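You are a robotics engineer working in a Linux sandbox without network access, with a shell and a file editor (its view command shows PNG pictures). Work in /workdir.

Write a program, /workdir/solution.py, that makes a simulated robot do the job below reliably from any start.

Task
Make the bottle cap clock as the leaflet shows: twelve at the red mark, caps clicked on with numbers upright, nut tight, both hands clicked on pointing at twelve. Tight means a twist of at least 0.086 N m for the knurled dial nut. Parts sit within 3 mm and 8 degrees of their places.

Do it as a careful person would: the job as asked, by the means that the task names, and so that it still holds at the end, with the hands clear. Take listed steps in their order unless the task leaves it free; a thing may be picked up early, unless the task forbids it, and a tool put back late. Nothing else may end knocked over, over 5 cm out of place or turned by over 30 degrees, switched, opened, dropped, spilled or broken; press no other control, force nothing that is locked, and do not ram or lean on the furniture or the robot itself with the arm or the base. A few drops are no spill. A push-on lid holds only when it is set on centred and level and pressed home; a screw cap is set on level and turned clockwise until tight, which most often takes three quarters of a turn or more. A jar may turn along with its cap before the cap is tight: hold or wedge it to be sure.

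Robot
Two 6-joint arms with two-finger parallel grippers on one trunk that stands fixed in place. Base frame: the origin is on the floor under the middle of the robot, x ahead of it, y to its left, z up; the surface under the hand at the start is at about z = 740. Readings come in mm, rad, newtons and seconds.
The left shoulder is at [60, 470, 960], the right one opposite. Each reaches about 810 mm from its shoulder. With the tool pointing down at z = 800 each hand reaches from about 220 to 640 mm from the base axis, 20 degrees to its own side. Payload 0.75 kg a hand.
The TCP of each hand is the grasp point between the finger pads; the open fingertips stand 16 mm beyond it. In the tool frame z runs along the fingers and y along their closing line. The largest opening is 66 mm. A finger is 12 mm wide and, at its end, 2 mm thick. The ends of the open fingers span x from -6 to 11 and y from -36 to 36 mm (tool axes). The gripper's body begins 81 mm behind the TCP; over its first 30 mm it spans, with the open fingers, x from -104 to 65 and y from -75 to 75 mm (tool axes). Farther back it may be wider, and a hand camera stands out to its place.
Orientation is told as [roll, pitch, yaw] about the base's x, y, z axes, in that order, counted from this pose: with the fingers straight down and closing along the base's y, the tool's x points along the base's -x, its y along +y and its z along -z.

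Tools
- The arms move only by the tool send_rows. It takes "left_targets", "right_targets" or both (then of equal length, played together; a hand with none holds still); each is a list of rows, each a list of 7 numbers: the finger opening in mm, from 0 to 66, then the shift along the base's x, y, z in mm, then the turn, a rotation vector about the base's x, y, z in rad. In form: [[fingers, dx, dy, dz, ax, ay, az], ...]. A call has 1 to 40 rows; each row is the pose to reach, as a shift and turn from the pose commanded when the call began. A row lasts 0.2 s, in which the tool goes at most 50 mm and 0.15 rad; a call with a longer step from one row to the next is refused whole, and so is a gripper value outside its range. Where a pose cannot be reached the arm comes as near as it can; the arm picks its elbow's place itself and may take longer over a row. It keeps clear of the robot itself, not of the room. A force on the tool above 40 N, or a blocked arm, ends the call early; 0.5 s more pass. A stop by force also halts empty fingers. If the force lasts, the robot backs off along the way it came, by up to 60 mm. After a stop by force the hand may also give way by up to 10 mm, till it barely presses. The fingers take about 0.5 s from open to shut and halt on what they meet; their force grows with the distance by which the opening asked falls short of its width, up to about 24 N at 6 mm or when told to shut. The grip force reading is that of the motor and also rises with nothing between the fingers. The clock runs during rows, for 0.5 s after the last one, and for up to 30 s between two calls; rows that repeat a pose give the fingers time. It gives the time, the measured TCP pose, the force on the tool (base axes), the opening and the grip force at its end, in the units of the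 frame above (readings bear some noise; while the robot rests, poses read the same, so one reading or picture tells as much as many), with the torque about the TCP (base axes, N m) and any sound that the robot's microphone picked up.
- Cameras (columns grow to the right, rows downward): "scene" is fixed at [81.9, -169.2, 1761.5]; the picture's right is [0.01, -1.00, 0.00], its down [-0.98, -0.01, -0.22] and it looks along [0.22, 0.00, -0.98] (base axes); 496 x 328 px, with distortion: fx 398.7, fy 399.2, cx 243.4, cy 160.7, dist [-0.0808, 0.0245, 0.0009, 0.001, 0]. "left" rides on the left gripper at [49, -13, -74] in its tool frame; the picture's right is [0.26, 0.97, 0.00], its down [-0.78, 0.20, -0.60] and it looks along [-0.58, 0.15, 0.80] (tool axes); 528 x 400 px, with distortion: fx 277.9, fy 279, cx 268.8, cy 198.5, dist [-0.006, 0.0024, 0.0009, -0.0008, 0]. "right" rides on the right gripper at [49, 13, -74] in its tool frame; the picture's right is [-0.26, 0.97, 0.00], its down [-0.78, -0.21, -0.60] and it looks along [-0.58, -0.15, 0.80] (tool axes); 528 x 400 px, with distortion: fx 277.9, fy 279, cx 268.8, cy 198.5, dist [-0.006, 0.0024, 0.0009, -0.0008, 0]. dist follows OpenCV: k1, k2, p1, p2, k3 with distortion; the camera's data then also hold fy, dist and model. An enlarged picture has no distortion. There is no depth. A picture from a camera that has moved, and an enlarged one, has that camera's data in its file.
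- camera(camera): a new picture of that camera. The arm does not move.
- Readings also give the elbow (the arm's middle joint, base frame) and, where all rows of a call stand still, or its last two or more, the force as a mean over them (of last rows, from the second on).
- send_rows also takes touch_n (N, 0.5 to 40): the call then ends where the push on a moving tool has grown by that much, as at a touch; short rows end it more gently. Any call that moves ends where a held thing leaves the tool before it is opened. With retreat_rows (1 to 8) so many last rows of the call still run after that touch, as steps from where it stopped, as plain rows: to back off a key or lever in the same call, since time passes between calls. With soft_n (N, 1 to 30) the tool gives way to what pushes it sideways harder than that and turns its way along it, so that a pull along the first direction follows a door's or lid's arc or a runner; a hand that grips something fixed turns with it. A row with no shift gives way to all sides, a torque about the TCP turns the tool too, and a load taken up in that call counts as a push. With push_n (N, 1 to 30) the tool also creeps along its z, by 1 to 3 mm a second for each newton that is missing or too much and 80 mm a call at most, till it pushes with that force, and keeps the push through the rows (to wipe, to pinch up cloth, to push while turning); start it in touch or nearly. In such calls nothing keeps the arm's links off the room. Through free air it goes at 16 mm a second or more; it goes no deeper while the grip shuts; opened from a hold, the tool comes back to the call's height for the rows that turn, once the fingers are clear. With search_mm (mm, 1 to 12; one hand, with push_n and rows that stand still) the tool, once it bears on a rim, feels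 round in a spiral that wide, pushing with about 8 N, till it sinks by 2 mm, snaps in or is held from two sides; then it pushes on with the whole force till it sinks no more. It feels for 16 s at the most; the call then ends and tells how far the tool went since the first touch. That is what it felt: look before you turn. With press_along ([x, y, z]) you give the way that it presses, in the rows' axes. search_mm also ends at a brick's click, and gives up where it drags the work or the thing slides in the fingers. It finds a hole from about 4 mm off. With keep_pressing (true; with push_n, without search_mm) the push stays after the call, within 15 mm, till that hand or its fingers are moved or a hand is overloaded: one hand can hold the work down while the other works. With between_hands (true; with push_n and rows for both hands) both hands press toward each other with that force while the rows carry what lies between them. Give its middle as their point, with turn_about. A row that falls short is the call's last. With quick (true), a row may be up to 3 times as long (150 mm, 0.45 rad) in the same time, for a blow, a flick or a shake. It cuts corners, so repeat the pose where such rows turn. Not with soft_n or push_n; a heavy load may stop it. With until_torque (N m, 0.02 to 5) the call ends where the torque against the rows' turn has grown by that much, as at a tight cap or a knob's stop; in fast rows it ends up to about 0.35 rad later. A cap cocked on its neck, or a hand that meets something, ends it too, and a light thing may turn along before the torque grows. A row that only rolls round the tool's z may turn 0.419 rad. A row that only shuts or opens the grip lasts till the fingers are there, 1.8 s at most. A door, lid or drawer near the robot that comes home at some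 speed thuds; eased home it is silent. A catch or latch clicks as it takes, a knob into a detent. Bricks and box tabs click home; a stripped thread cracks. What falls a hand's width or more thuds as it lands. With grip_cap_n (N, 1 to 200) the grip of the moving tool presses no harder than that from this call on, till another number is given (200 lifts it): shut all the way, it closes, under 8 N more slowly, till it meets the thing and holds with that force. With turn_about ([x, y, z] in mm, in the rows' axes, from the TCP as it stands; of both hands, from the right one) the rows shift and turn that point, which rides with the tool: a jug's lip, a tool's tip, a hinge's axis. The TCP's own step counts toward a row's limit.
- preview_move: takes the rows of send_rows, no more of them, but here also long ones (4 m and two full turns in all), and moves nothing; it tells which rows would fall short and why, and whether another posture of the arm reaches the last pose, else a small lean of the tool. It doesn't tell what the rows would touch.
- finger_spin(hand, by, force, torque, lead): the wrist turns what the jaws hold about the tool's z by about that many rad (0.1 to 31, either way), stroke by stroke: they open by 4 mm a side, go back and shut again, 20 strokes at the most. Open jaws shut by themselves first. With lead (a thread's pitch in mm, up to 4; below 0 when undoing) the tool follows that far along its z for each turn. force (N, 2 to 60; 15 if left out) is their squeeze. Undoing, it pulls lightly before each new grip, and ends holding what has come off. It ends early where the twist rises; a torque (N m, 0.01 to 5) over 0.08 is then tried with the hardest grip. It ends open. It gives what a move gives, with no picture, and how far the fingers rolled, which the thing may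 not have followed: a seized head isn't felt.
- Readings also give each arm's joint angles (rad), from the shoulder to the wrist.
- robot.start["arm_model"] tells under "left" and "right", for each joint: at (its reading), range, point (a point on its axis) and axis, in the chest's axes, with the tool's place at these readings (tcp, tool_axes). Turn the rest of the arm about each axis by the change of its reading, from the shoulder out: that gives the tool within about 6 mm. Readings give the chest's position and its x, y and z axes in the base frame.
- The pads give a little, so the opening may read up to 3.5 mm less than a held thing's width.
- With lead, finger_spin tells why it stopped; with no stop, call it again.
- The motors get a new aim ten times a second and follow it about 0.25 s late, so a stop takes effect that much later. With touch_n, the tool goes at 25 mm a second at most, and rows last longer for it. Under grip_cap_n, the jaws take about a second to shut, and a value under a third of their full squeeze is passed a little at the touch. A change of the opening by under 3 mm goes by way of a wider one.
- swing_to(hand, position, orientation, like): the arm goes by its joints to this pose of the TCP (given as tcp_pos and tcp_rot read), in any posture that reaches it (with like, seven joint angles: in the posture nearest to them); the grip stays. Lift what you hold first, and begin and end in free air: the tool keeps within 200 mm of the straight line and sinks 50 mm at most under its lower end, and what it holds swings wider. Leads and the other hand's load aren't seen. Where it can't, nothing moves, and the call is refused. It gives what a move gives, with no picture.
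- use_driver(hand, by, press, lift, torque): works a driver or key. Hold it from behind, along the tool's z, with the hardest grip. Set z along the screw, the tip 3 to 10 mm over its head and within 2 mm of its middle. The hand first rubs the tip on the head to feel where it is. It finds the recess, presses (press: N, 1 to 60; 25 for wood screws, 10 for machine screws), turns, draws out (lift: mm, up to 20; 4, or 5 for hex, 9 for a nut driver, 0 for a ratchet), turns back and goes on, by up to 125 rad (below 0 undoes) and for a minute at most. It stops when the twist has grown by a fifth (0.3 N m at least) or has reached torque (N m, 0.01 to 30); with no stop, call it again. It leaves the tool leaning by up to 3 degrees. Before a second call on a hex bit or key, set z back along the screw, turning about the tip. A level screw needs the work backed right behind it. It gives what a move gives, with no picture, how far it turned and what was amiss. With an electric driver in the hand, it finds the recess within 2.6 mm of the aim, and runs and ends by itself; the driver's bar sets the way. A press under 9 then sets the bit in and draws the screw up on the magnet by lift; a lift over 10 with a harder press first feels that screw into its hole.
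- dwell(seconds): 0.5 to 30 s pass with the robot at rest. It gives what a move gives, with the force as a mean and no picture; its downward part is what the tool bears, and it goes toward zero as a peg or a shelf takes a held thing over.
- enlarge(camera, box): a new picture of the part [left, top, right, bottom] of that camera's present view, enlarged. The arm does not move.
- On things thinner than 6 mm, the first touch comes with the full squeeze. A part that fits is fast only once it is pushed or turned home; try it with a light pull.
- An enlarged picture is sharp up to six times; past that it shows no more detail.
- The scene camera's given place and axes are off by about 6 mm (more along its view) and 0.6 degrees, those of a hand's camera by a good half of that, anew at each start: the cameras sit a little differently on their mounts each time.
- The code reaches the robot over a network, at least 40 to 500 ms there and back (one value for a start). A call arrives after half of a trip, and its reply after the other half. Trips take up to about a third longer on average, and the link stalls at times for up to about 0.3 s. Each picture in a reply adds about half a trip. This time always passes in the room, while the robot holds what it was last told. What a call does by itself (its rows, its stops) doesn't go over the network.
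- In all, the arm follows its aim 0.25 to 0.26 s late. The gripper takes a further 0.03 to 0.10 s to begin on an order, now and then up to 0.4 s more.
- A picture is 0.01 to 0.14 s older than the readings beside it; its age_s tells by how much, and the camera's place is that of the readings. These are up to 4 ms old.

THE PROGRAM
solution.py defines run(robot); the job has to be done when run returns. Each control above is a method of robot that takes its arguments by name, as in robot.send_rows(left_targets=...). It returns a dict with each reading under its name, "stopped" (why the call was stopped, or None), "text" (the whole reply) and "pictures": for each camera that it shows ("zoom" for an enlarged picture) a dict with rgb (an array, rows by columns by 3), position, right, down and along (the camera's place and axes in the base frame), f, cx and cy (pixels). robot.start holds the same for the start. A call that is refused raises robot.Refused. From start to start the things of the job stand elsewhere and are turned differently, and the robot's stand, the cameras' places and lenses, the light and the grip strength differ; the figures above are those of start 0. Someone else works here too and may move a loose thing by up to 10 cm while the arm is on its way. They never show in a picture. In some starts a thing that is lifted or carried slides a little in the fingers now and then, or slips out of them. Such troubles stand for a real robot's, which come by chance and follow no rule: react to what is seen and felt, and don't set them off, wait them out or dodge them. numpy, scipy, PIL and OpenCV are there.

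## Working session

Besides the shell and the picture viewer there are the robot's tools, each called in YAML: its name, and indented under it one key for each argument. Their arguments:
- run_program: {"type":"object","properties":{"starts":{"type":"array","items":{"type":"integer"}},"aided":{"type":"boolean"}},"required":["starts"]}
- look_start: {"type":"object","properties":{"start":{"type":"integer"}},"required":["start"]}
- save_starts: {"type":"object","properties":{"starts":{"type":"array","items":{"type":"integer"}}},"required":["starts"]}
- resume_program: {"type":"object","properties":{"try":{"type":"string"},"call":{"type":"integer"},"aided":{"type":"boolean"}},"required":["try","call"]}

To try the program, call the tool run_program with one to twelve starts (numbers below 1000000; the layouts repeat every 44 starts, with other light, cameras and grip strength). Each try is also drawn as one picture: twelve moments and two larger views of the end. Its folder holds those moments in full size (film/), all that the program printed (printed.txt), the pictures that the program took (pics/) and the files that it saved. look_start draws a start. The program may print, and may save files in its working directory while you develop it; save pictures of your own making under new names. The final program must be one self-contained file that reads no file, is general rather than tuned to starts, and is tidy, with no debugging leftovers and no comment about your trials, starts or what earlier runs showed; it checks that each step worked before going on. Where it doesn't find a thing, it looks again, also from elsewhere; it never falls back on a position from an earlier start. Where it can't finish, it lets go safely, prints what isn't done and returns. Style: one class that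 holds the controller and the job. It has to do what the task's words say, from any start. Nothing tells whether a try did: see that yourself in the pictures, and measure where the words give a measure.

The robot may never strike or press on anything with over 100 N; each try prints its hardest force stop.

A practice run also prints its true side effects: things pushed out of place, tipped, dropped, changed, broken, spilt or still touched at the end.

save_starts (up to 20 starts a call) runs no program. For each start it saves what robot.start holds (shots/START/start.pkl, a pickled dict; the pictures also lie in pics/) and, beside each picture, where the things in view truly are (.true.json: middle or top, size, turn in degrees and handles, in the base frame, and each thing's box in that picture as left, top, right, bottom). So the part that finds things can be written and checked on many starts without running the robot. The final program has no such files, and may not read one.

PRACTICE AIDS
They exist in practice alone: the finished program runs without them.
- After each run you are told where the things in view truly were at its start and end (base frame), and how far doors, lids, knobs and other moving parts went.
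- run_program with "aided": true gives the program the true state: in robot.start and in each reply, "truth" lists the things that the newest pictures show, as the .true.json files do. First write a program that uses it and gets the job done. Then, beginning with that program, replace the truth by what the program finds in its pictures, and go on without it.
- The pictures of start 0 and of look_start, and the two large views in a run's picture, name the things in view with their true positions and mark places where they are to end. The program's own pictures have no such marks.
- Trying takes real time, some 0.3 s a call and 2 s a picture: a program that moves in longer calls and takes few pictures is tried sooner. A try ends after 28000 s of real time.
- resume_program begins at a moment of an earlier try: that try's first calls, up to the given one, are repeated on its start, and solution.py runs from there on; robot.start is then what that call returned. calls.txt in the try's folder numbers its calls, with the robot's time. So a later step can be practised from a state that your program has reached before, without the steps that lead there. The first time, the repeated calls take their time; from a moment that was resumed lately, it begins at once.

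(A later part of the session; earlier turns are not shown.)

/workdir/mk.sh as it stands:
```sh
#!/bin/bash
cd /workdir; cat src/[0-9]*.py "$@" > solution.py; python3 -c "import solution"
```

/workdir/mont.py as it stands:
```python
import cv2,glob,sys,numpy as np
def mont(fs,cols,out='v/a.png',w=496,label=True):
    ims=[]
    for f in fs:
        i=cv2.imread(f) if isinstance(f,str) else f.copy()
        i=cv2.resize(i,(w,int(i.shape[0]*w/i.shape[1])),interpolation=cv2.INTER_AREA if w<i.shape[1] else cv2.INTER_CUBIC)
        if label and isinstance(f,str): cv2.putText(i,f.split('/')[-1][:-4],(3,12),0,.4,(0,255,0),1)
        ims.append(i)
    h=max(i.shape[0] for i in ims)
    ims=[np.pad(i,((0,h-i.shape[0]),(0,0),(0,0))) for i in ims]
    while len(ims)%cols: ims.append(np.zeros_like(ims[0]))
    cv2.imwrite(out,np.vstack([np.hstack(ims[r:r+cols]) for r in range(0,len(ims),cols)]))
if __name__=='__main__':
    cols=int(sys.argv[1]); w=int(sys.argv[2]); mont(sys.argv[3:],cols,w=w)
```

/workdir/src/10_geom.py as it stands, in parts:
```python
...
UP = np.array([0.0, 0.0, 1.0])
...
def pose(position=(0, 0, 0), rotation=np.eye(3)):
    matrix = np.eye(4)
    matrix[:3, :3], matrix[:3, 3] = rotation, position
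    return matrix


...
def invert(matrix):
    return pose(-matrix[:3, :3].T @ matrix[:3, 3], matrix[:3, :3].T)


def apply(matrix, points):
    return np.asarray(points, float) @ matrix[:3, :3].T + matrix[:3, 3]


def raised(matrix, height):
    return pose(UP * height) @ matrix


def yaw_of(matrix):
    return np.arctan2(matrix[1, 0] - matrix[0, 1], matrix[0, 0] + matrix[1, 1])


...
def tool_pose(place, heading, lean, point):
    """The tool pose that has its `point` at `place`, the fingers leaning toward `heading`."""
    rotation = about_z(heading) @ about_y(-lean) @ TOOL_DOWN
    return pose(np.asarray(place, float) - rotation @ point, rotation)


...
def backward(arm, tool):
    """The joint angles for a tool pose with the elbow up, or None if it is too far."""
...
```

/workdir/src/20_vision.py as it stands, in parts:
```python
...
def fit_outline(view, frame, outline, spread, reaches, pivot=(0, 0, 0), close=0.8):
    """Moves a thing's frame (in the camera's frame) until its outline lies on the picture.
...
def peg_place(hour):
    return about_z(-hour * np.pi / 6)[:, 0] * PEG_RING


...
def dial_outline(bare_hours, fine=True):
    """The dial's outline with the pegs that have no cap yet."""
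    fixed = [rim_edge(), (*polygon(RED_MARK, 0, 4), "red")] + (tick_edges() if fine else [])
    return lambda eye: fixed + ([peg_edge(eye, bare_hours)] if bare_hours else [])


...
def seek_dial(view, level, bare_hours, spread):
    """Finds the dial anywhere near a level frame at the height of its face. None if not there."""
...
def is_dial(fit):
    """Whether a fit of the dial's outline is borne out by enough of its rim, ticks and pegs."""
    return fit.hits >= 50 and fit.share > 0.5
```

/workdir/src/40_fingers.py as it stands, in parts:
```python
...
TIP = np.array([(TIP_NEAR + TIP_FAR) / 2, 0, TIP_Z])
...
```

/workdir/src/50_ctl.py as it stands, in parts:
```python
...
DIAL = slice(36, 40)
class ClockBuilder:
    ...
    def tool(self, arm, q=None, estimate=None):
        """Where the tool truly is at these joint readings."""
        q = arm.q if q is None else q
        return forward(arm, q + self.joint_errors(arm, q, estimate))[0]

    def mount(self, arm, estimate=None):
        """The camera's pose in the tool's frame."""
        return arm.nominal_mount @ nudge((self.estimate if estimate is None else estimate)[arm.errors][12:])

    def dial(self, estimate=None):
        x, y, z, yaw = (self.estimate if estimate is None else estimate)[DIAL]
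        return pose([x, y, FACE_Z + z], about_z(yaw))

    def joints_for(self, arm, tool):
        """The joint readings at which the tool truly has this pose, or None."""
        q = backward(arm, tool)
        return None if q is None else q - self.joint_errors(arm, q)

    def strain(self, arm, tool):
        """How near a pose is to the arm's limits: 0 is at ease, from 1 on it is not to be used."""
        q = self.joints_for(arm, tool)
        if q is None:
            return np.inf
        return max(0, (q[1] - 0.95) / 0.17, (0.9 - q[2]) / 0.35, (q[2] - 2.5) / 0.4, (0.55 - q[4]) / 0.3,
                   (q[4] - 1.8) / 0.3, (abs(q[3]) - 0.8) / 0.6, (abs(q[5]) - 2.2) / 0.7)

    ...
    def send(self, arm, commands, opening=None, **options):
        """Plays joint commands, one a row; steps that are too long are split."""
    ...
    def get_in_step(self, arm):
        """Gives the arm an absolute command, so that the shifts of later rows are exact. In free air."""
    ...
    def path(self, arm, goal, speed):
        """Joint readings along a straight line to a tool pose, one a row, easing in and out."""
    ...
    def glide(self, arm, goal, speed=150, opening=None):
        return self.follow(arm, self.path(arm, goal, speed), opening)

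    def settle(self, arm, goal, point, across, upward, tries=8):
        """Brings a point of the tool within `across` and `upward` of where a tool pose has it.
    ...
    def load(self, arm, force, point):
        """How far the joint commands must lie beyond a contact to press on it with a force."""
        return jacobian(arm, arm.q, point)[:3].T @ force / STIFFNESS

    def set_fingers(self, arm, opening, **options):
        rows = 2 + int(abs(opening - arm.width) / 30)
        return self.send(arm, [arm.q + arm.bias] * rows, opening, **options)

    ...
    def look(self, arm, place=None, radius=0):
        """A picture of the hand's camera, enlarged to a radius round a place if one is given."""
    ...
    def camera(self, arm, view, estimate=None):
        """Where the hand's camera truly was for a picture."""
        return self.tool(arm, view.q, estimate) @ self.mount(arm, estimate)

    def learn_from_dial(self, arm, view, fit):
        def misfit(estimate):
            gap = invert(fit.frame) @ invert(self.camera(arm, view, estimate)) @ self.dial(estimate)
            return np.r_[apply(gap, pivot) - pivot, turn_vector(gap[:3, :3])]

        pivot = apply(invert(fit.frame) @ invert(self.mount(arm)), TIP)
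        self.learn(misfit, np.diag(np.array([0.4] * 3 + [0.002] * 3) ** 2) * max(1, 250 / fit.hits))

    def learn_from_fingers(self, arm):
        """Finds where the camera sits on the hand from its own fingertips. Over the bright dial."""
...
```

View /workdir/v/a.png

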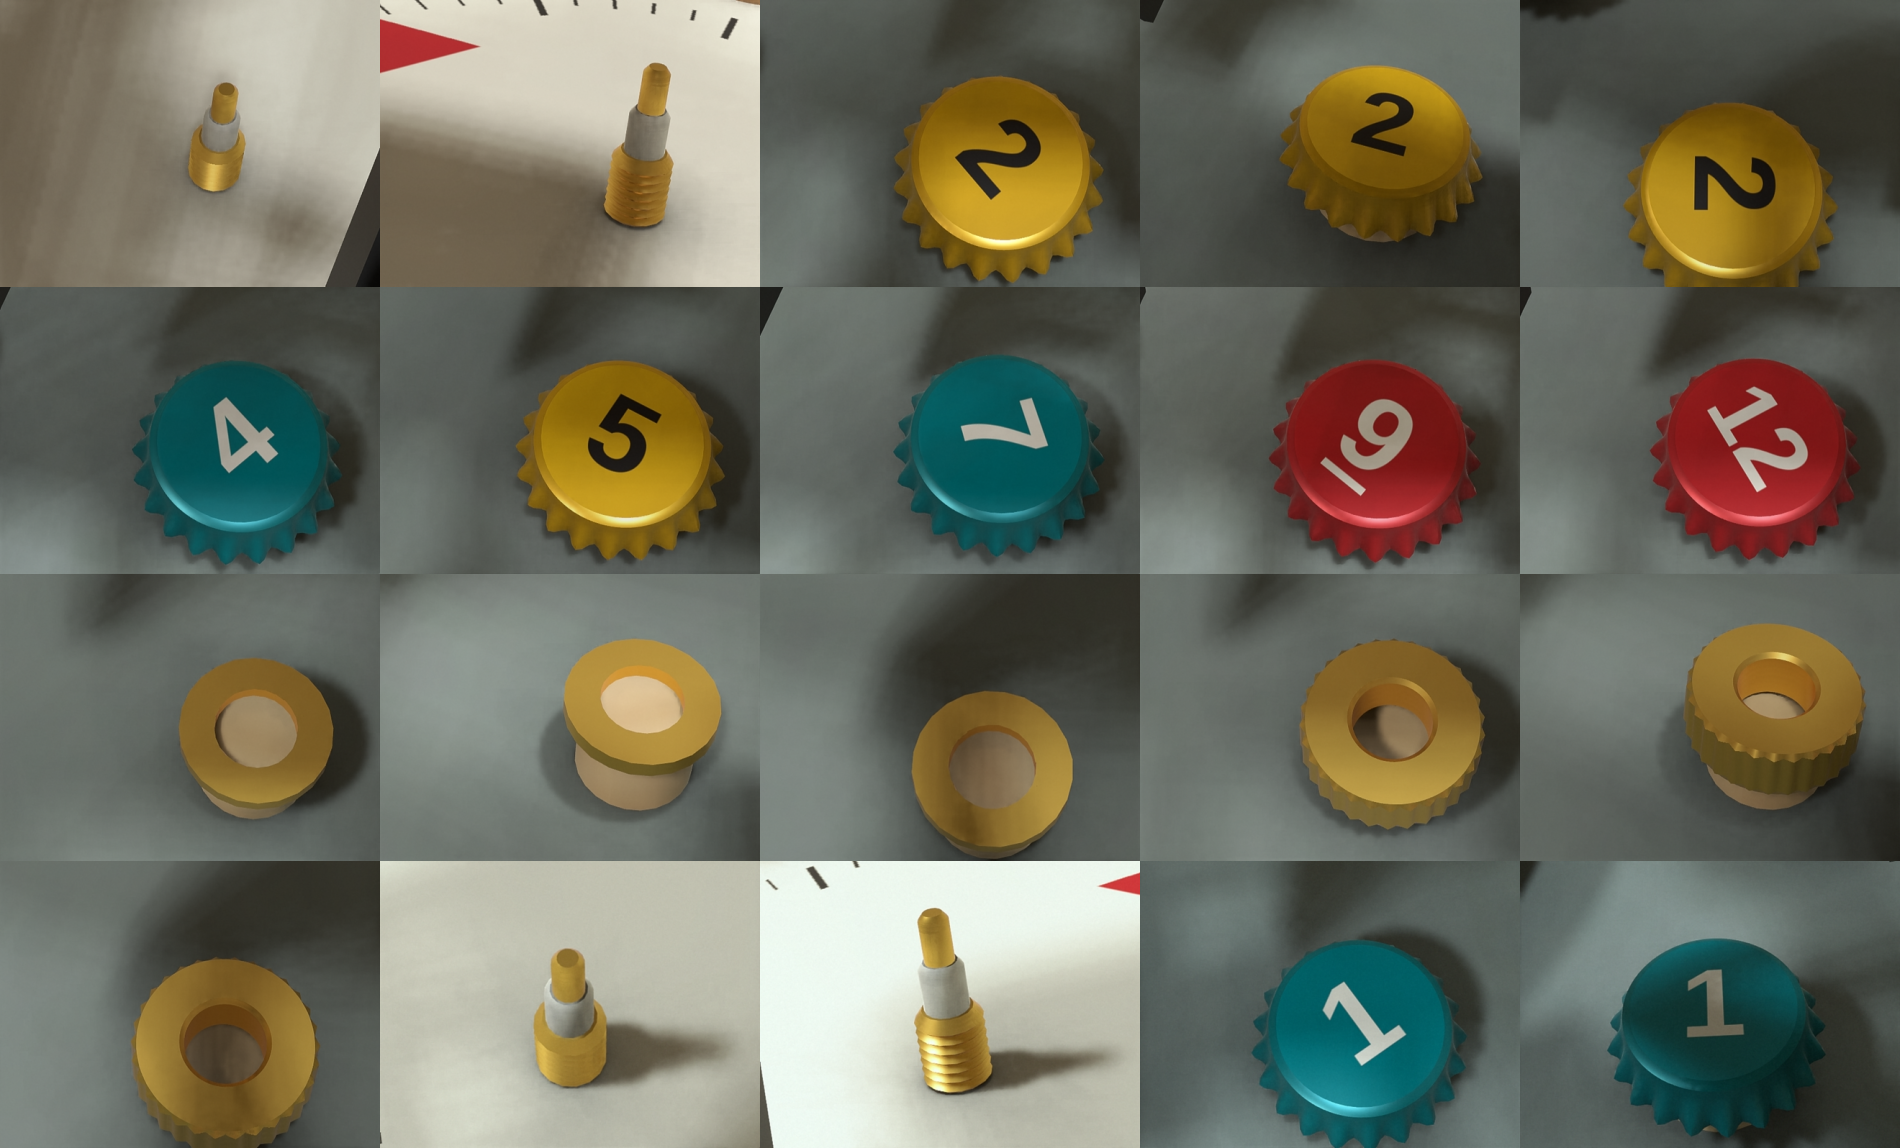

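View /workdir/v/b.png

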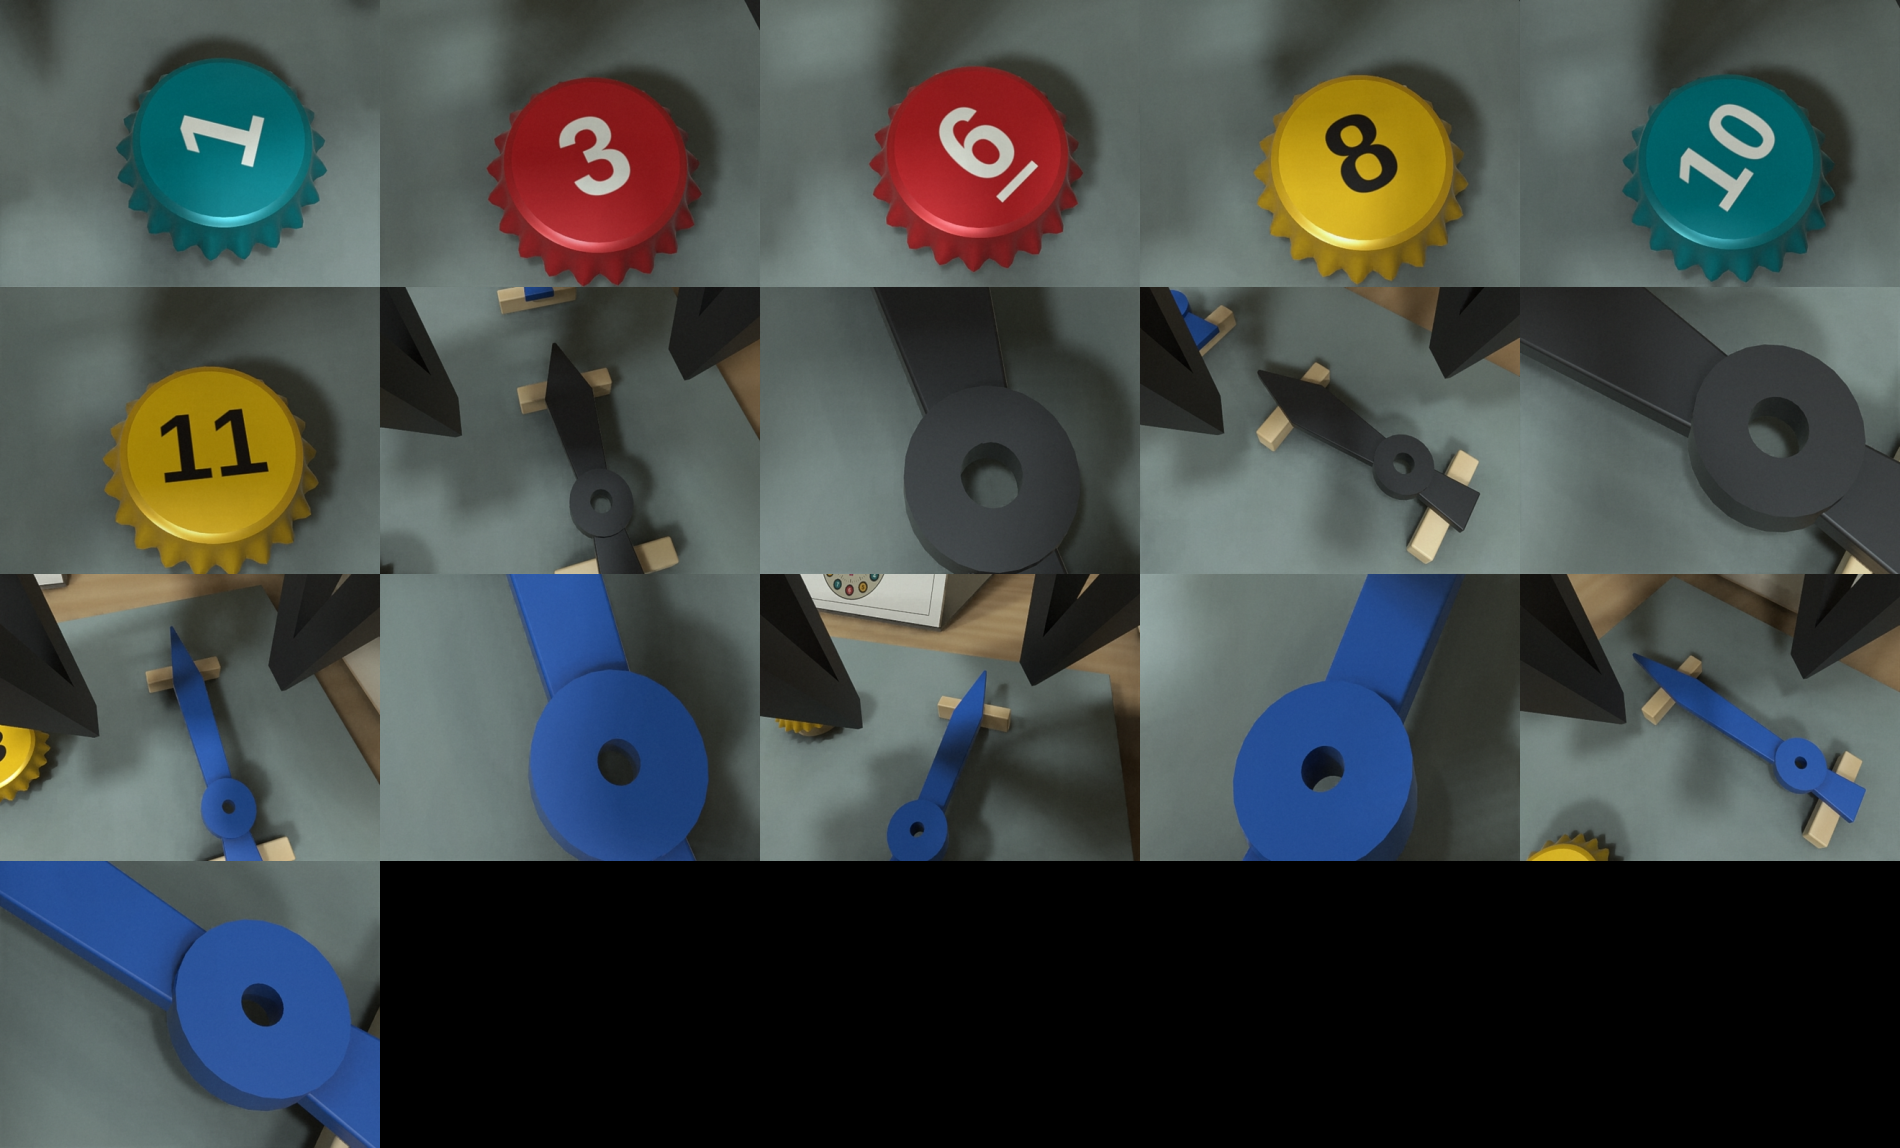

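View /workdir/start0/pics/000_scene.png

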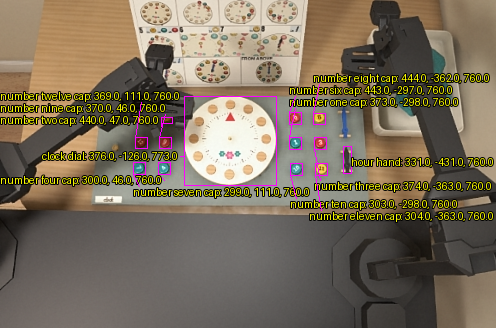

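```bash
cd /workdir && sed -i 's/^STIFFNESS = .*/STIFFNESS = np.array([240, 240, 240, 30, 30, 30]) * 1e3  # N mm per rad/' src/50_ctl.py && cat > dev/dbg.py <<'EOF'

import pickle, time as _time
np.set_printoptions(precision=2,suppress=True,linewidth=200)
class Spy:
    def __init__(s,rb): s.rb=rb; s.start=rb.start; s.Refused=rb.Refused; s.n=0; s.pic=None; s.t=0; s.truth=None; s.replies=[]; s.c=None
    def __getattr__(s,name):
        def call(**kw):
            r=getattr(s.rb,name)(**kw); s.n+=1; s.t=r.get('time',s.t)
            if r.get('pictures'): s.pic=list(r['pictures'].values())[0]
            if r.get('truth'): s.truth=r['truth']
            s.replies.append((name,{k:v for k,v in kw.items()},{k:v for k,v in r.items() if k not in('pictures','truth')}))
            ex=[l for l in r['text'].split('\n') if not l.startswith(('left_','right_','chest','time','taken')) and 'joints allow' not in l and 'of its own' not in l]
            if (ex or r['stopped']): print(f'  [{s.n}] {name}',r['stopped'],ex)
            return r
        return call
def run(robot):
    rb=Spy(robot); c=ClockBuilder(rb); log=[]
    try: body(c,rb,log)
    finally: pickle.dump(log,open('log.pkl','wb')); pickle.dump(rb.replies,open('replies.pkl','wb'))
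EOF
cat > dev/e5.py <<'EOF'
def body(c,rb,log):
    L,R=c.arms
    def rec(tag,arm,v,**kw): log.append(dict(tag=tag,pic=rb.pic,C=c.camera(arm,v),mount=c.mount(arm),D=c.dial(),width=arm.width,arm=arm.name,**kw))
    def park(a): c.glide(a,tool_pose([350,310*a.side,900],0,0,TIP))
    def note(a,tag): log.append(dict(tag='force',what=tag,q=a.q.copy(),cmd=backward(a,a.command),bias=a.bias.copy(),F=c.reply.get('right_mean force',c.reply['right_contact_force']),T=c.reply['right_torque'],step=a.in_step))
    for a in c.arms:
        a.bias=np.array([0,-.024,-.007,0,0,0]); c.get_in_step(a); park(a)
    rb.camera(camera='scene'); th={t['name']:t for t in rb.truth}; D=np.array([*th['clock dial']['centre'][:2],775.])
    names='one two three four five six seven eight nine ten eleven twelve'.split()
    P={n+1:np.array(th[f'number {k} cap']['centre']) for n,k in enumerate(names) if f'number {k} cap' in th}
    a=R
    d=D-a.shoulder; hd=np.arctan2(d[1],d[0]); u=np.array([np.cos(hd),np.sin(hd),0]); first=True
    for dh,tl,back,z in ((0,0,30,100),(-1.3,0,20,80),(1.3,0,20,80),(0,.55,50,70),(.6,.5,40,60),(-.6,.5,40,60),(0,.2,-20,60),(2.2*a.side,0,40,70),(0,-.2,70,70),(0,0,20,40)):
        M=tool_pose(D-u*back+UP*z,hd+dh,tl,TIP)
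        if c.strain(a,M)>1.3: continue
        c.glide(a,M,opening=40); v=c.look(a); C=c.camera(a,v)
        if not first: f=fit_outline(v,invert(C)@c.dial(),dial_outline(range(1,13)),[5,5,5,.03,.03,.03],(8,6,4,3,2,2))
        if first or not is_dial(f): f=seek_dial(v,invert(C)@pose(D),range(1,13),[3,3,10,.06,.06,.01])
        if f and is_dial(f):
            if first: W=C@f.frame; c.estimate[DIAL]=[*W[:2,3],0,yaw_of(W)]; print('fingers',c.learn_from_fingers(a))
            c.learn_from_dial(a,v,f); first=False
        else: print('no dial')
    print(c.learn_from_fingers(a),c.estimate[DIAL],D,'bias',a.bias*1e3,a.band*1e3)
    def seen(v):
        f=fit_outline(v,invert(c.camera(a,v))@c.dial(),dial_outline(range(1,13)),[5,5,5,.03,.03,.03],(12,8,4,3,2,2)); return c.dial()@invert(f.frame)@invert(c.mount(a)),f.hits
    for tl in (0,.5):
        spot=D-u*35; spot[2]=c.dial()[2,3]
        c.glide(a,tool_pose(spot+UP*40,hd,tl,TIP),opening=0); M=tool_pose(spot+UP*8,hd,tl,TIP); c.glide(a,M); print('settle',c.settle(a,M,TIP,.5,1))
        q=c.joints_for(a,raised(M,-8+1.6+5*np.sin(tl)))
        for F in (0,4,8,12,18,24,12,0):
            c.send(a,[q+a.bias+c.load(a,-UP*F,TIP)]*4); note(a,f'push{tl}'); fo=c.reply.get('right_mean force'); v=c.look(a) if F in(4,24) else None
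            s=''
            if v: W,h=seen(v); s=apply(W,TIP)-spot,h
            print(tl,F,apply(c.tool(a),TIP)-spot,fo,s)
        c.glide(a,raised(M,30))
        if not a.in_step: c.get_in_step(a)
    for n,tl,off in ((1,0,0),(3,0,1),(6,.5,0),(10,.5,1.5)):
        if n not in P: continue
        p=P[n].copy(); yaw=np.radians(th[f'number {names[n-1]} cap']['yaw']+90)
        G=TIP+[0,0,-1.]; p[2]=760-(0 if tl==0 else 0)
        h=.3+(yaw if tl==0 else 0)
        M=tool_pose(p,h,tl,G); c.glide(a,raised(M,60),opening=46); c.glide(a,raised(M,15)); c.glide(a,M,40); ok=c.settle(a,M,G,.7,.8)
        c.set_fingers(a,0); c.set_fingers(a,0); print('grip',n,ok,apply(c.tool(a),G)-p,a.width,c.reply['right_gripper_force'])
        c.glide(a,raised(M,60)); v=c.look(a,apply(c.tool(a),TIP),24); rec('held',a,v,name=n)
        s=apply(c.dial(),peg_place(n))+[off,0,3]; M=tool_pose(s,h-yaw,tl,G); print('strain',c.strain(a,M)); c.glide(a,raised(M,40)); 
        v=c.look(a); c.learn_from_dial(a,v,fit_outline(v,invert(c.camera(a,v))@c.dial(),dial_outline(range(1,13)),[5,5,5,.03,.03,.03],(4,3,2,2)))
        s=apply(c.dial(),peg_place(n))+[off,0,3]; M=tool_pose(s,h-yaw,tl,G)
        c.glide(a,raised(M,7),40); ok=c.settle(a,raised(M,7),G,.5,1.5)
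        v=c.look(a,s,30); rec('over',a,v,name=n); q=c.joints_for(a,M)
        for F in (0,4,8,12,18,24):
            c.send(a,[q+a.bias+c.load(a,-UP*F,TIP)]*3); note(a,f'cap{n}'); print(n,F,apply(c.tool(a),G)-s,c.reply.get('right_mean force'),a.width)
        v=c.look(a,s,30); rec('pressed',a,v,name=n)
        c.send(a,[a.q+a.bias+c.load(a,-UP*3,TIP)]*2); c.set_fingers(a,42); c.glide(a,raised(M,25)); v=c.look(a,s,30); rec('placed',a,v,name=n); c.glide(a,raised(M,50))
        if not a.in_step: c.get_in_step(a)
    park(a); rb.camera(camera='scene')
EOF
./mk.sh dev/dbg.py dev/e5.py && python3 - <<'EOF'
import json,glob
for s in range(44):
    f=glob.glob(f'/workdir/shots/{s}/pics/*scene.true.json')
    t=json.load(open(f[0])); t=t if isinstance(t,list) else t.get('things',t)
    d=[x for x in t if x['name']=='clock dial']
    print(s,[round(v) for v in d[0]['centre'][:2]] if d else None,round(d[0]['yaw']+90) if d else '',end=' | ')
EOF
```

```text
0 [376, -126] 1 | 1 [480, -110] 0 | 2 [459, -7] 0 | 3 [520, -13] 1 | 4 [407, -16] 83 | 5 [462, -28] 0 | 6 [461, -73] -1 | 7 [462, -25] 1 | 8 [414, -10] -1 | 9 [464, -15] 0 | 10 [420, -58] 1 | 11 [418, -125] -1 | 12 [476, -8] -89 | 13 [510, -25] 0 | 14 [473, -7] 1 | 15 [420, -31] 0 | 16 [375, -25] 0 | 17 [377, -30] 1 | 18 [379, -12] -1 | 19 [467, -19] 2 | 20 [452, -79] -85 | 21 [420, -44] -1 | 22 [472, -26] 1 | 23 [466, -24] 1 | 24 [378, -24] 1 | 25 [412, -70] 1 | 26 [480, -5] 0 | 27 [426, -127] 3 | 28 [378, -23] 0 | 29 [481, -8] 0 | 30 [375, -9] 0 | 31 [475, -25] 0 | 32 [525, -25] 0 | 33 [419, -99] 1 | 34 [425, -75] 0 | 35 [411, -6] 0 | 36 [417, -116] -1 | 37 [520, -15] 1 | 38 [419, -60] -1 | 39 [425, -65] 1 | 40 [423, -20] -1 | 41 [375, 2] 0 | 42 [467, -30] -1 | 43 [521, -27] 2 | 
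```

run_program:
  starts: [0,11]
  aided: true

```text
start 0: the program crashed; ended at 152 s after 78 calls; force stops 0; side effects: none; picture: runs/012_start0/film.png
truly, at the start (base frame, mm): clock dial middle [376.0, -126.0, 773.0], turned -89.0 degrees; brass washer middle [353.0, 179.0, 758.0], turned 91.0 degrees; number one cap middle [373.0, -298.0, 760.0], turned -69.0 degrees; number two cap middle [440.0, 47.0, 760.0], turned -124.0 degrees; number three cap middle [374.0, -363.0, 760.0], turned -81.0 degrees; number four cap middle [300.0, 46.0, 760.0], turned -34.0 degrees; number five cap middle [439.0, 112.0, 760.0], turned -104.0 degrees; number six cap middle [443.0, -297.0, 760.0], turned -59.0 degrees; number seven cap middle [299.0, 111.0, 760.0], turned -149.0 degrees; number eight cap middle [444.0, -362.0, 760.0], turned -77.0 degrees; number nine cap middle [370.0, 46.0, 760.0], turned -114.0 degrees; number ten cap middle [303.0, -298.0, 760.0], turned -49.0 degrees; number eleven cap middle [304.0, -363.0, 760.0], turned -97.0 degrees; number twelve cap middle [369.0, 111.0, 760.0], turned -134.0 degrees; knurled dial nut middle [423.0, 180.0, 758.0], turned 91.0 degrees; hour hand middle [331.0, -431.0, 760.0], turned -89.0 degrees
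truly, at the end (base frame, mm): clock dial middle [320.0, -103.0, 773.0], turned -89.0 degrees; brass washer middle [353.0, 179.0, 758.0], turned 91.0 degrees; number one cap middle [373.0, -298.0, 760.0], turned -69.0 degrees; number two cap middle [439.0, 47.0, 760.0], turned -124.0 degrees; number three cap middle [374.0, -363.0, 760.0], turned -81.0 degrees; number four cap middle [299.0, 46.0, 760.0], turned -34.0 degrees; number five cap middle [439.0, 112.0, 760.0], turned -104.0 degrees; number six cap middle [443.0, -297.0, 760.0], turned -59.0 degrees; number seven cap middle [299.0, 111.0, 760.0], turned -149.0 degrees; number eight cap middle [444.0, -362.0, 760.0], turned -77.0 degrees; number nine cap middle [369.0, 46.0, 760.0], turned -114.0 degrees; number ten cap middle [303.0, -298.0, 760.0], turned -49.0 degrees; number eleven cap middle [304.0, -363.0, 760.0], turned -97.0 degrees; number twelve cap middle [369.0, 111.0, 760.0], turned -134.0 degrees; knurled dial nut middle [423.0, 180.0, 758.0], turned 91.0 degrees; hour hand middle [330.0, -431.0, 760.0], turned -89.0 degrees
 2.68 6.78]
settle True
0 0 [ -3.9   -3.17 -10.16] [-0.13, -0.2, 1.22] 
0 4 [ -5.85  -3.57 -13.82] [-0.13, -0.05, 1.49] (array([ -7.85,  -2.03, -13.08]), 14)
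0 8 [ -6.16  -5.68 -16.21] [0.11, 0.23, 1.29] 
0 12 [ -7.48  -7.51 -18.58] [0.36, 0.4, 1.53] 
0 18 [ -9.82 -10.01 -23.35] [0.54, 0.66, 1.54] 
0 24 [-11.96 -10.96 -27.95] [0.27, 0.82, 1.32] (array([-11.16,  -7.98, -29.67]), 19)
0 12 [-12.61 -13.06 -27.91] [-0.05, -0.14, -1.73] 
0 0 [-11.12 -11.21 -22.76] [-0.57, -0.23, -2.53] 
  [50] send_rows None ["right hand out of reach, approached as far as the arm can: row 15 (row 15: the arm would meet the robot's body; short by 1.0 mm and 0.14 rad)"]
  [52] send_rows None ["right hand out of reach, approached as far as the arm can: row 1 (row 1: the arm can't take that pose from this posture; short by 3.0 mm and 0.017 rad)"]
settle False
  [53] send_rows None ["right hand out of reach, approached as far as the arm can: row 1 (row 1: the arm can't take that pose from this posture; short by 8.0 mm and 0.07 rad)"]
0.5 0 [-2.28  0.49  6.43] None 
0.5 4 [ -2.98  -7.42 -11.64] [1.51, 1.14, 2.03] (array([-2.73, -7.14, -9.1 ]), 5)
0.5 8 [ -3.58  -7.77 -12.09] [0.98, 0.4, 1.12] 
0.5 12 [ -3.9   -7.88 -12.33] [0.73, -0.06, 1.41] 
0.5 18 [ -4.19  -7.86 -12.43] [1.6, 0.53, 1.33] 
0.5 24 [ -4.21  -7.97 -12.53] [2.18, 0.45, 1.9] (array([-3.02, -7.61, -9.92]), 4)
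0.5 12 [ -6.2   -9.92 -13.97] [2.95, 1.44, -2.15] 
0.5 0 [ -8.85 -11.6  -11.19] [0.63, -0.4, -3.26] 
grip 1 True [ 0.57 -1.2  -0.02] 0.0 12.2
strain inf
Traceback (most recent call last):
  File "solution.py", line 687, in run
    try: body(c,rb,log)
         ~~~~^^^^^^^^^^
  File "solution.py", line 733, in body
    s=apply(c.dial(),peg_place(n))+[off,0,3]; M=tool_pose(s,h-yaw,tl,G); print('strain',c.strain(a,M)); c.glide(a,raised(M,40));
                                                                                                        ~~~~~~~^^^^^^^^^^^^^^^^
  File "solution.py", line 591, in glide
    return self.follow(arm, self.path(arm, goal, speed), opening)
                            ~~~~~~~~~^^^^^^^^^^^^^^^^^^
  File "solution.py", line 563, in path
    raise RuntimeError(f"the {arm.name} arm cannot reach {goal[:3, 3].round()}")
RuntimeError: the right arm cannot reach [ 597. -184.  777.]

start 11: the program ran to its end; ended at 287 s after 202 calls; force stops 0; side effects: none; picture: runs/012_start11/film.png
truly, at the start (base frame, mm): clock dial middle [418.0, -125.0, 773.0], turned -91.0 degrees; brass washer middle [405.0, 181.0, 758.0], turned 89.0 degrees; number one cap middle [409.0, -297.0, 760.0], turned -71.0 degrees; number two cap middle [486.0, 46.0, 760.0], turned -126.0 degrees; number three cap middle [407.0, -361.0, 760.0], turned -83.0 degrees; number four cap middle [347.0, 49.0, 760.0], turned -36.0 degrees; number five cap middle [488.0, 111.0, 760.0], turned -106.0 degrees; number six cap middle [479.0, -298.0, 760.0], turned -61.0 degrees; number seven cap middle [348.0, 114.0, 760.0], turned -151.0 degrees; number eight cap middle [477.0, -363.0, 760.0], turned -79.0 degrees; number nine cap middle [416.0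, 47.0, 760.0], turned -116.0 degrees; number ten cap middle [339.0, -295.0, 760.0], turned -51.0 degrees; number eleven cap middle [337.0, -360.0, 760.0], turned -99.0 degrees; number twelve cap middle [418.0, 112.0, 760.0], turned -136.0 degrees; knurled dial nut middle [475.0, 179.0, 758.0], turned 89.0 degrees; hour hand middle [362.0, -428.0, 760.0], turned -91.0 degrees
truly, at the end (base frame, mm): clock dial middle [391.0, -115.0, 773.0], turned -97.0 degrees; brass washer middle [402.0, 187.0, 758.0], turned 88.0 degrees; number one cap middle [416.0, -257.0, 752.0], turned -133.0 degrees; number two cap middle [482.0, 52.0, 760.0], turned -127.0 degrees; number three cap middle [370.0, -410.0, 758.0], turned 3.0 degrees; number four cap middle [342.0, 56.0, 760.0], turned -37.0 degrees; number five cap middle [484.0, 117.0, 760.0], turned -107.0 degrees; number six cap middle [323.0, -124.0, 778.0], turned -90.0 degrees; number seven cap middle [345.0, 121.0, 760.0], turned -152.0 degrees; number eight cap middle [469.0, -357.0, 760.0], turned -80.0 degrees; number nine cap middle [412.0, 54.0, 760.0], turned -117.0 degrees; number ten cap middle [469.0, -43.0, 780.0], turned -93.0 degrees; number eleven cap middle [329.0, -353.0, 760.0], turned -100.0 degrees; number twelve cap middle [415.0, 119.0, 760.0], turned -137.0 degrees; knurled dial nut middle [472.0, 185.0, 758.0], turned 88.0 degrees; hour hand middle [353.0, -427.0, 760.0], turned -100.0 degrees
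fingers True
True [ 428.73 -131.82    1.54   -0.04] [ 418. -125.  775.] bias [ -1.05 -31.16  11.58  -0.02 -19.61  -0.64] [ 5.24 10.55  6.49  3.04  1.45  4.79]
settle True
0 0 [0.68 1.16 6.66] [-1.6, -1.37, 1.06] 
0 4 [0.84 0.53 4.53] [-1.36, -1.22, 0.79] (array([0.86, 0.18, 4.57]), 147)
0 8 [ 0.2  -0.79  0.03] [-0.16, -0.54, 3.63] 
0 12 [ 0.29 -0.8  -0.06] [0.71, 0.8, 11.46] 
0 18 [ 0.3  -0.84 -0.07] [-0.03, 0.19, 15.62] 
0 24 [ 0.65 -0.52  1.2 ] [-0.44, 0.31, 19.66] (array([ 0.3 , -0.74,  1.44]), 148)
0 12 [ 0.23 -0.82  0.04] [0.87, 0.96, 9.75] 
0 0 [ 0.24 -0.82  0.13] [0.41, 0.6, 0.09] 
settle True
0.5 0 [ 1.56 -1.01  8.05] [0.64, -0.21, 0.67] 
0.5 4 [-1.03 -2.08  7.14] [0.02, 0.87, 1.39] (array([-0.35, -2.28,  7.06]), 156)
0.5 8 [-3.18 -5.24  1.78] [1.05, 0.49, 5.12] 
0.5 12 [-3.12 -5.46  1.77] [2.42, 2.03, 8.35] 
0.5 18 [-3.26 -5.71  1.68] [4.07, 3.27, 12.74] 
0.5 24 [-3.06 -6.07  3.87] [5.27, 4.69, 19.14] (array([-2.67, -5.71,  3.8 ]), 150)
0.5 12 [-4.01 -5.9   1.78] [1.06, 0.23, 12.0] 
0.5 0 [-0.34 -2.21  4.37] [0.93, 0.31, -0.2] 
grip 1 False [ 4.24 -6.9   0.74] 23.0 27.4
strain 0
1 0 [ 3.52  2.97 13.27] [1.5, -0.86, 22.29] 2.7
1 4 [ 3.8   3.98 12.61] [1.79, -0.4, 24.02] 2.7
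1 8 [ 3.46  4.44 12.11] [1.21, -0.36, 25.93] 2.7
1 12 [ 4.64  8.12 10.32] [5.72, 2.47, 25.55] 4.1
1 18 [ 5.18  7.19 10.04] [5.93, 2.51, 29.64] 4.6
1 24 [6.25 6.77 9.41] [9.2, 4.53, 34.47] 5.1
grip 3 False [2.14 3.08 1.62] 30.5 26.8
strain 0
  [117] send_rows None ['heard: thud']
3 0 [2.13 0.54 7.13] [-2.1, -1.42, 12.51] 4.1
3 4 [2.88 0.04 7.02] [-2.22, -2.01, 15.4] 4.1
3 8 [ 3.34 -0.08  6.93] [-1.37, -3.15, 18.44] 4.1
3 12 [ 3.73 -0.78  6.54] [-2.64, -3.15, 20.51] 4.1
3 18 [ 4.29 -0.99  6.03] [-0.9, -1.77, 26.65] 4.1
3 24 [ 4.37 -0.89  5.94] [-1.0, -1.96, 29.12] 4.1
grip 6 False [-0.1  -0.66 -1.11] 30.8 27.2
strain 0
6 0 [2.48 2.41 5.57] [0.44, -0.29, 1.24] 30.8
6 4 [ 0.4  -0.08  0.48] [0.33, -1.55, 2.93] 30.8
6 8 [ 0.49 -0.08  0.4 ] [0.93, -0.88, 6.16] 30.8
6 12 [ 0.48 -0.12  0.3 ] [1.09, -0.23, 11.52] 30.8
6 18 [ 0.47 -0.19  0.27] [1.75, -1.37, 17.03] 30.8
6 24 [ 0.52 -0.24  0.03] [1.15, -2.11, 25.79] 30.8
grip 10 True [-0.19  0.15  0.25] 30.2 26.6
strain 0
10 0 [2.26 2.4  5.05] [0.93, 1.57, 0.23] 30.5
10 4 [0.75 1.26 3.6 ] [-1.12, -1.83, 2.03] 30.5
10 8 [0.37 1.07 1.46] [0.07, -1.09, 5.92] 30.5
10 12 [0.6  1.29 1.35] [1.42, 1.42, 11.62] 30.5
10 18 [0.49 1.31 0.99] [3.86, 3.18, 15.86] 30.5
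10 24 [0.27 1.12 0.86] [2.55, 1.46, 21.96] 30.5
```

```bash
cd /workdir && head -30 runs/012_start0/printed.txt; ls runs/012_start0 runs/012_start0/pics | head -40
```

```text
fingers True
no dial
no dial
no dial
no dial
no dial
True [ 524.73 -120.19  -53.54   -0.23] [ 376. -126.  775.] bias [  0.65 -11.43  -8.79   0.97  -0.97  -0.24] [5.49 8.7  7.3  5.24 2.68 6.78]
settle True
0 0 [ -3.9   -3.17 -10.16] [-0.13, -0.2, 1.22] 
0 4 [ -5.85  -3.57 -13.82] [-0.13, -0.05, 1.49] (array([ -7.85,  -2.03, -13.08]), 14)
0 8 [ -6.16  -5.68 -16.21] [0.11, 0.23, 1.29] 
0 12 [ -7.48  -7.51 -18.58] [0.36, 0.4, 1.53] 
0 18 [ -9.82 -10.01 -23.35] [0.54, 0.66, 1.54] 
0 24 [-11.96 -10.96 -27.95] [0.27, 0.82, 1.32] (array([-11.16,  -7.98, -29.67]), 19)
0 12 [-12.61 -13.06 -27.91] [-0.05, -0.14, -1.73] 
0 0 [-11.12 -11.21 -22.76] [-0.57, -0.23, -2.53] 
  [50] send_rows None ["right hand out of reach, approached as far as the arm can: row 15 (row 15: the arm would meet the robot's body; short by 1.0 mm and 0.14 rad)"]
  [52] send_rows None ["right hand out of reach, approached as far as the arm can: row 1 (row 1: the arm can't take that pose from this posture; short by 3.0 mm and 0.017 rad)"]
settle False
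  [53] send_rows None ["right hand out of reach, approached as far as the arm can: row 1 (row 1: the arm can't take that pose from this posture; short by 8.0 mm and 0.07 rad)"]
0.5 0 [-2.28  0.49  6.43] None 
0.5 4 [ -2.98  -7.42 -11.64] [1.51, 1.14, 2.03] (array([-2.73, -7.14, -9.1 ]), 5)
0.5 8 [ -3.58  -7.77 -12.09] [0.98, 0.4, 1.12] 
0.5 12 [ -3.9   -7.88 -12.33] [0.73, -0.06, 1.41] 
0.5 18 [ -4.19  -7.86 -12.43] [1.6, 0.53, 1.33] 
0.5 24 [ -4.21  -7.97 -12.53] [2.18, 0.45, 1.9] (array([-3.02, -7.61, -9.92]), 4)
0.5 12 [ -6.2   -9.92 -13.97] [2.95, 1.44, -2.15] 
0.5 0 [ -8.85 -11.6  -11.19] [0.63, -0.4, -3.26] 
grip 1 True [ 0.57 -1.2  -0.02] 0.0 12.2
strain inf
runs/012_start0:
calls.txt
film
film.png
log.pkl
pics
printed.txt
replies.pkl
solution.py

runs/012_start0/pics:
000_left.json
000_left.png
000_right.json
000_right.png
000_scene.json
000_scene.png
006_scene.json
006_scene.png
008_right.json
008_right.png
009_zoom.json
009_zoom.png
012_right.json
012_right.png
015_right.json
015_right.png
018_right.json
018_right.png
020_right.json
020_right.png
024_right.json
024_right.png
026_right.json
026_right.png
030_right.json
030_right.png
033_right.json
033_right.png
035_right.json
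```

View /workdir/runs/012_start11/film.png

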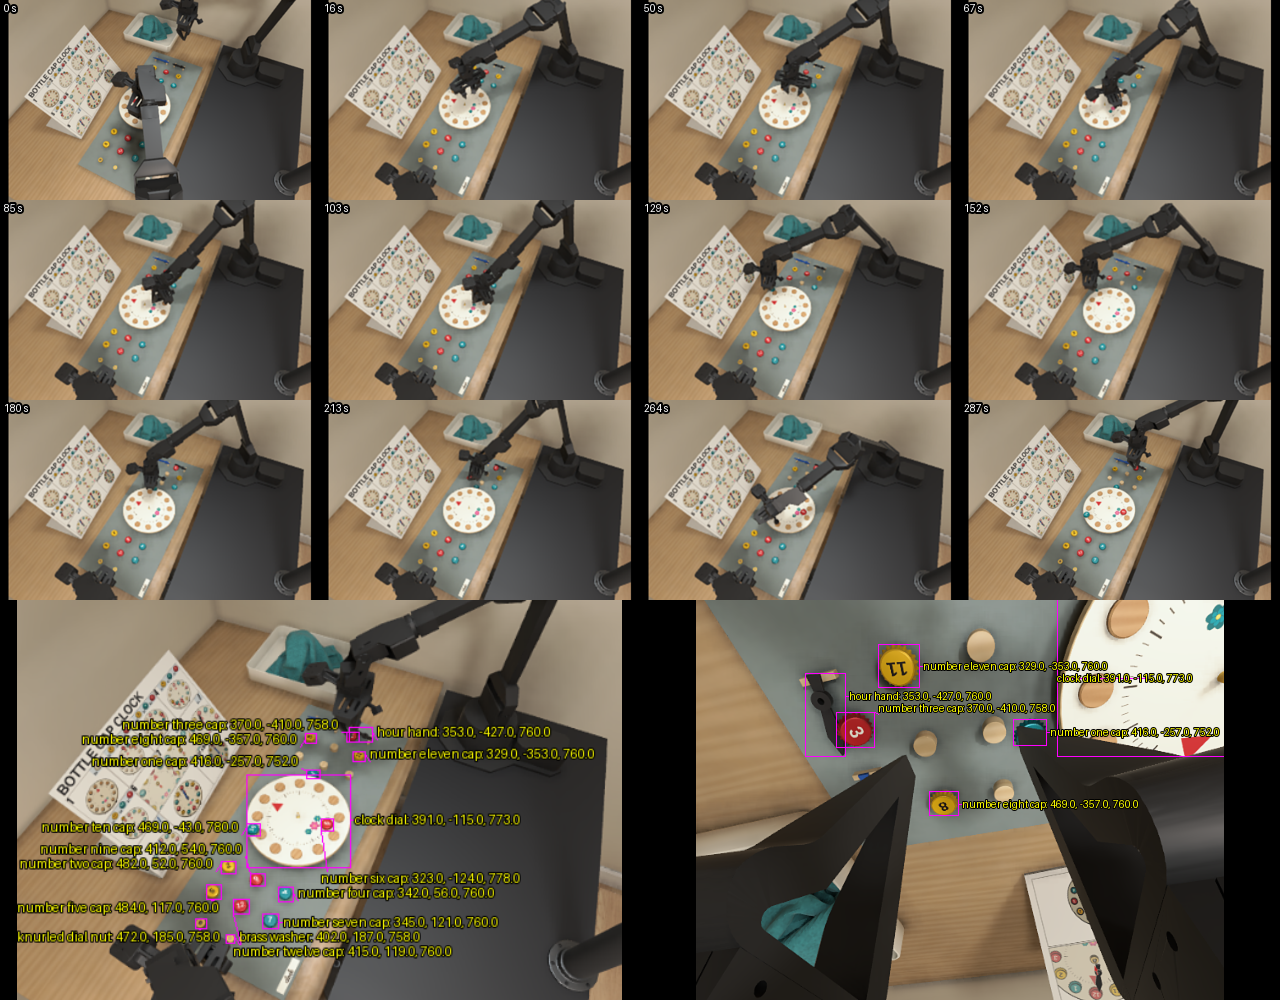

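```bash
cd /workdir && cat > dev/show.py <<'EOF'
import sys; sys.path.insert(0,'/workdir')
import pickle, numpy as np, cv2
from mont import mont
log=[e for e in pickle.load(open(f'runs/{sys.argv[1]}/log.pkl','rb')) if 'pic' in e]
sel=sys.argv[4:]
ims=[]
for i,e in enumerate(log):
    if sel and e['tag'] not in sel and str(e.get('name')) not in sel: continue
    im=e['pic']['rgb'][::-1,::-1,::-1].copy(); cv2.putText(im,f"{i} {e['tag']} {e.get('name')}",(4,22),0,.8,(0,255,0),2); ims.append(im)
mont(ims,int(sys.argv[2]),w=int(sys.argv[3]))
EOF
python3 dev/show.py 012_start11 4 400
```

```text
(no output)
```

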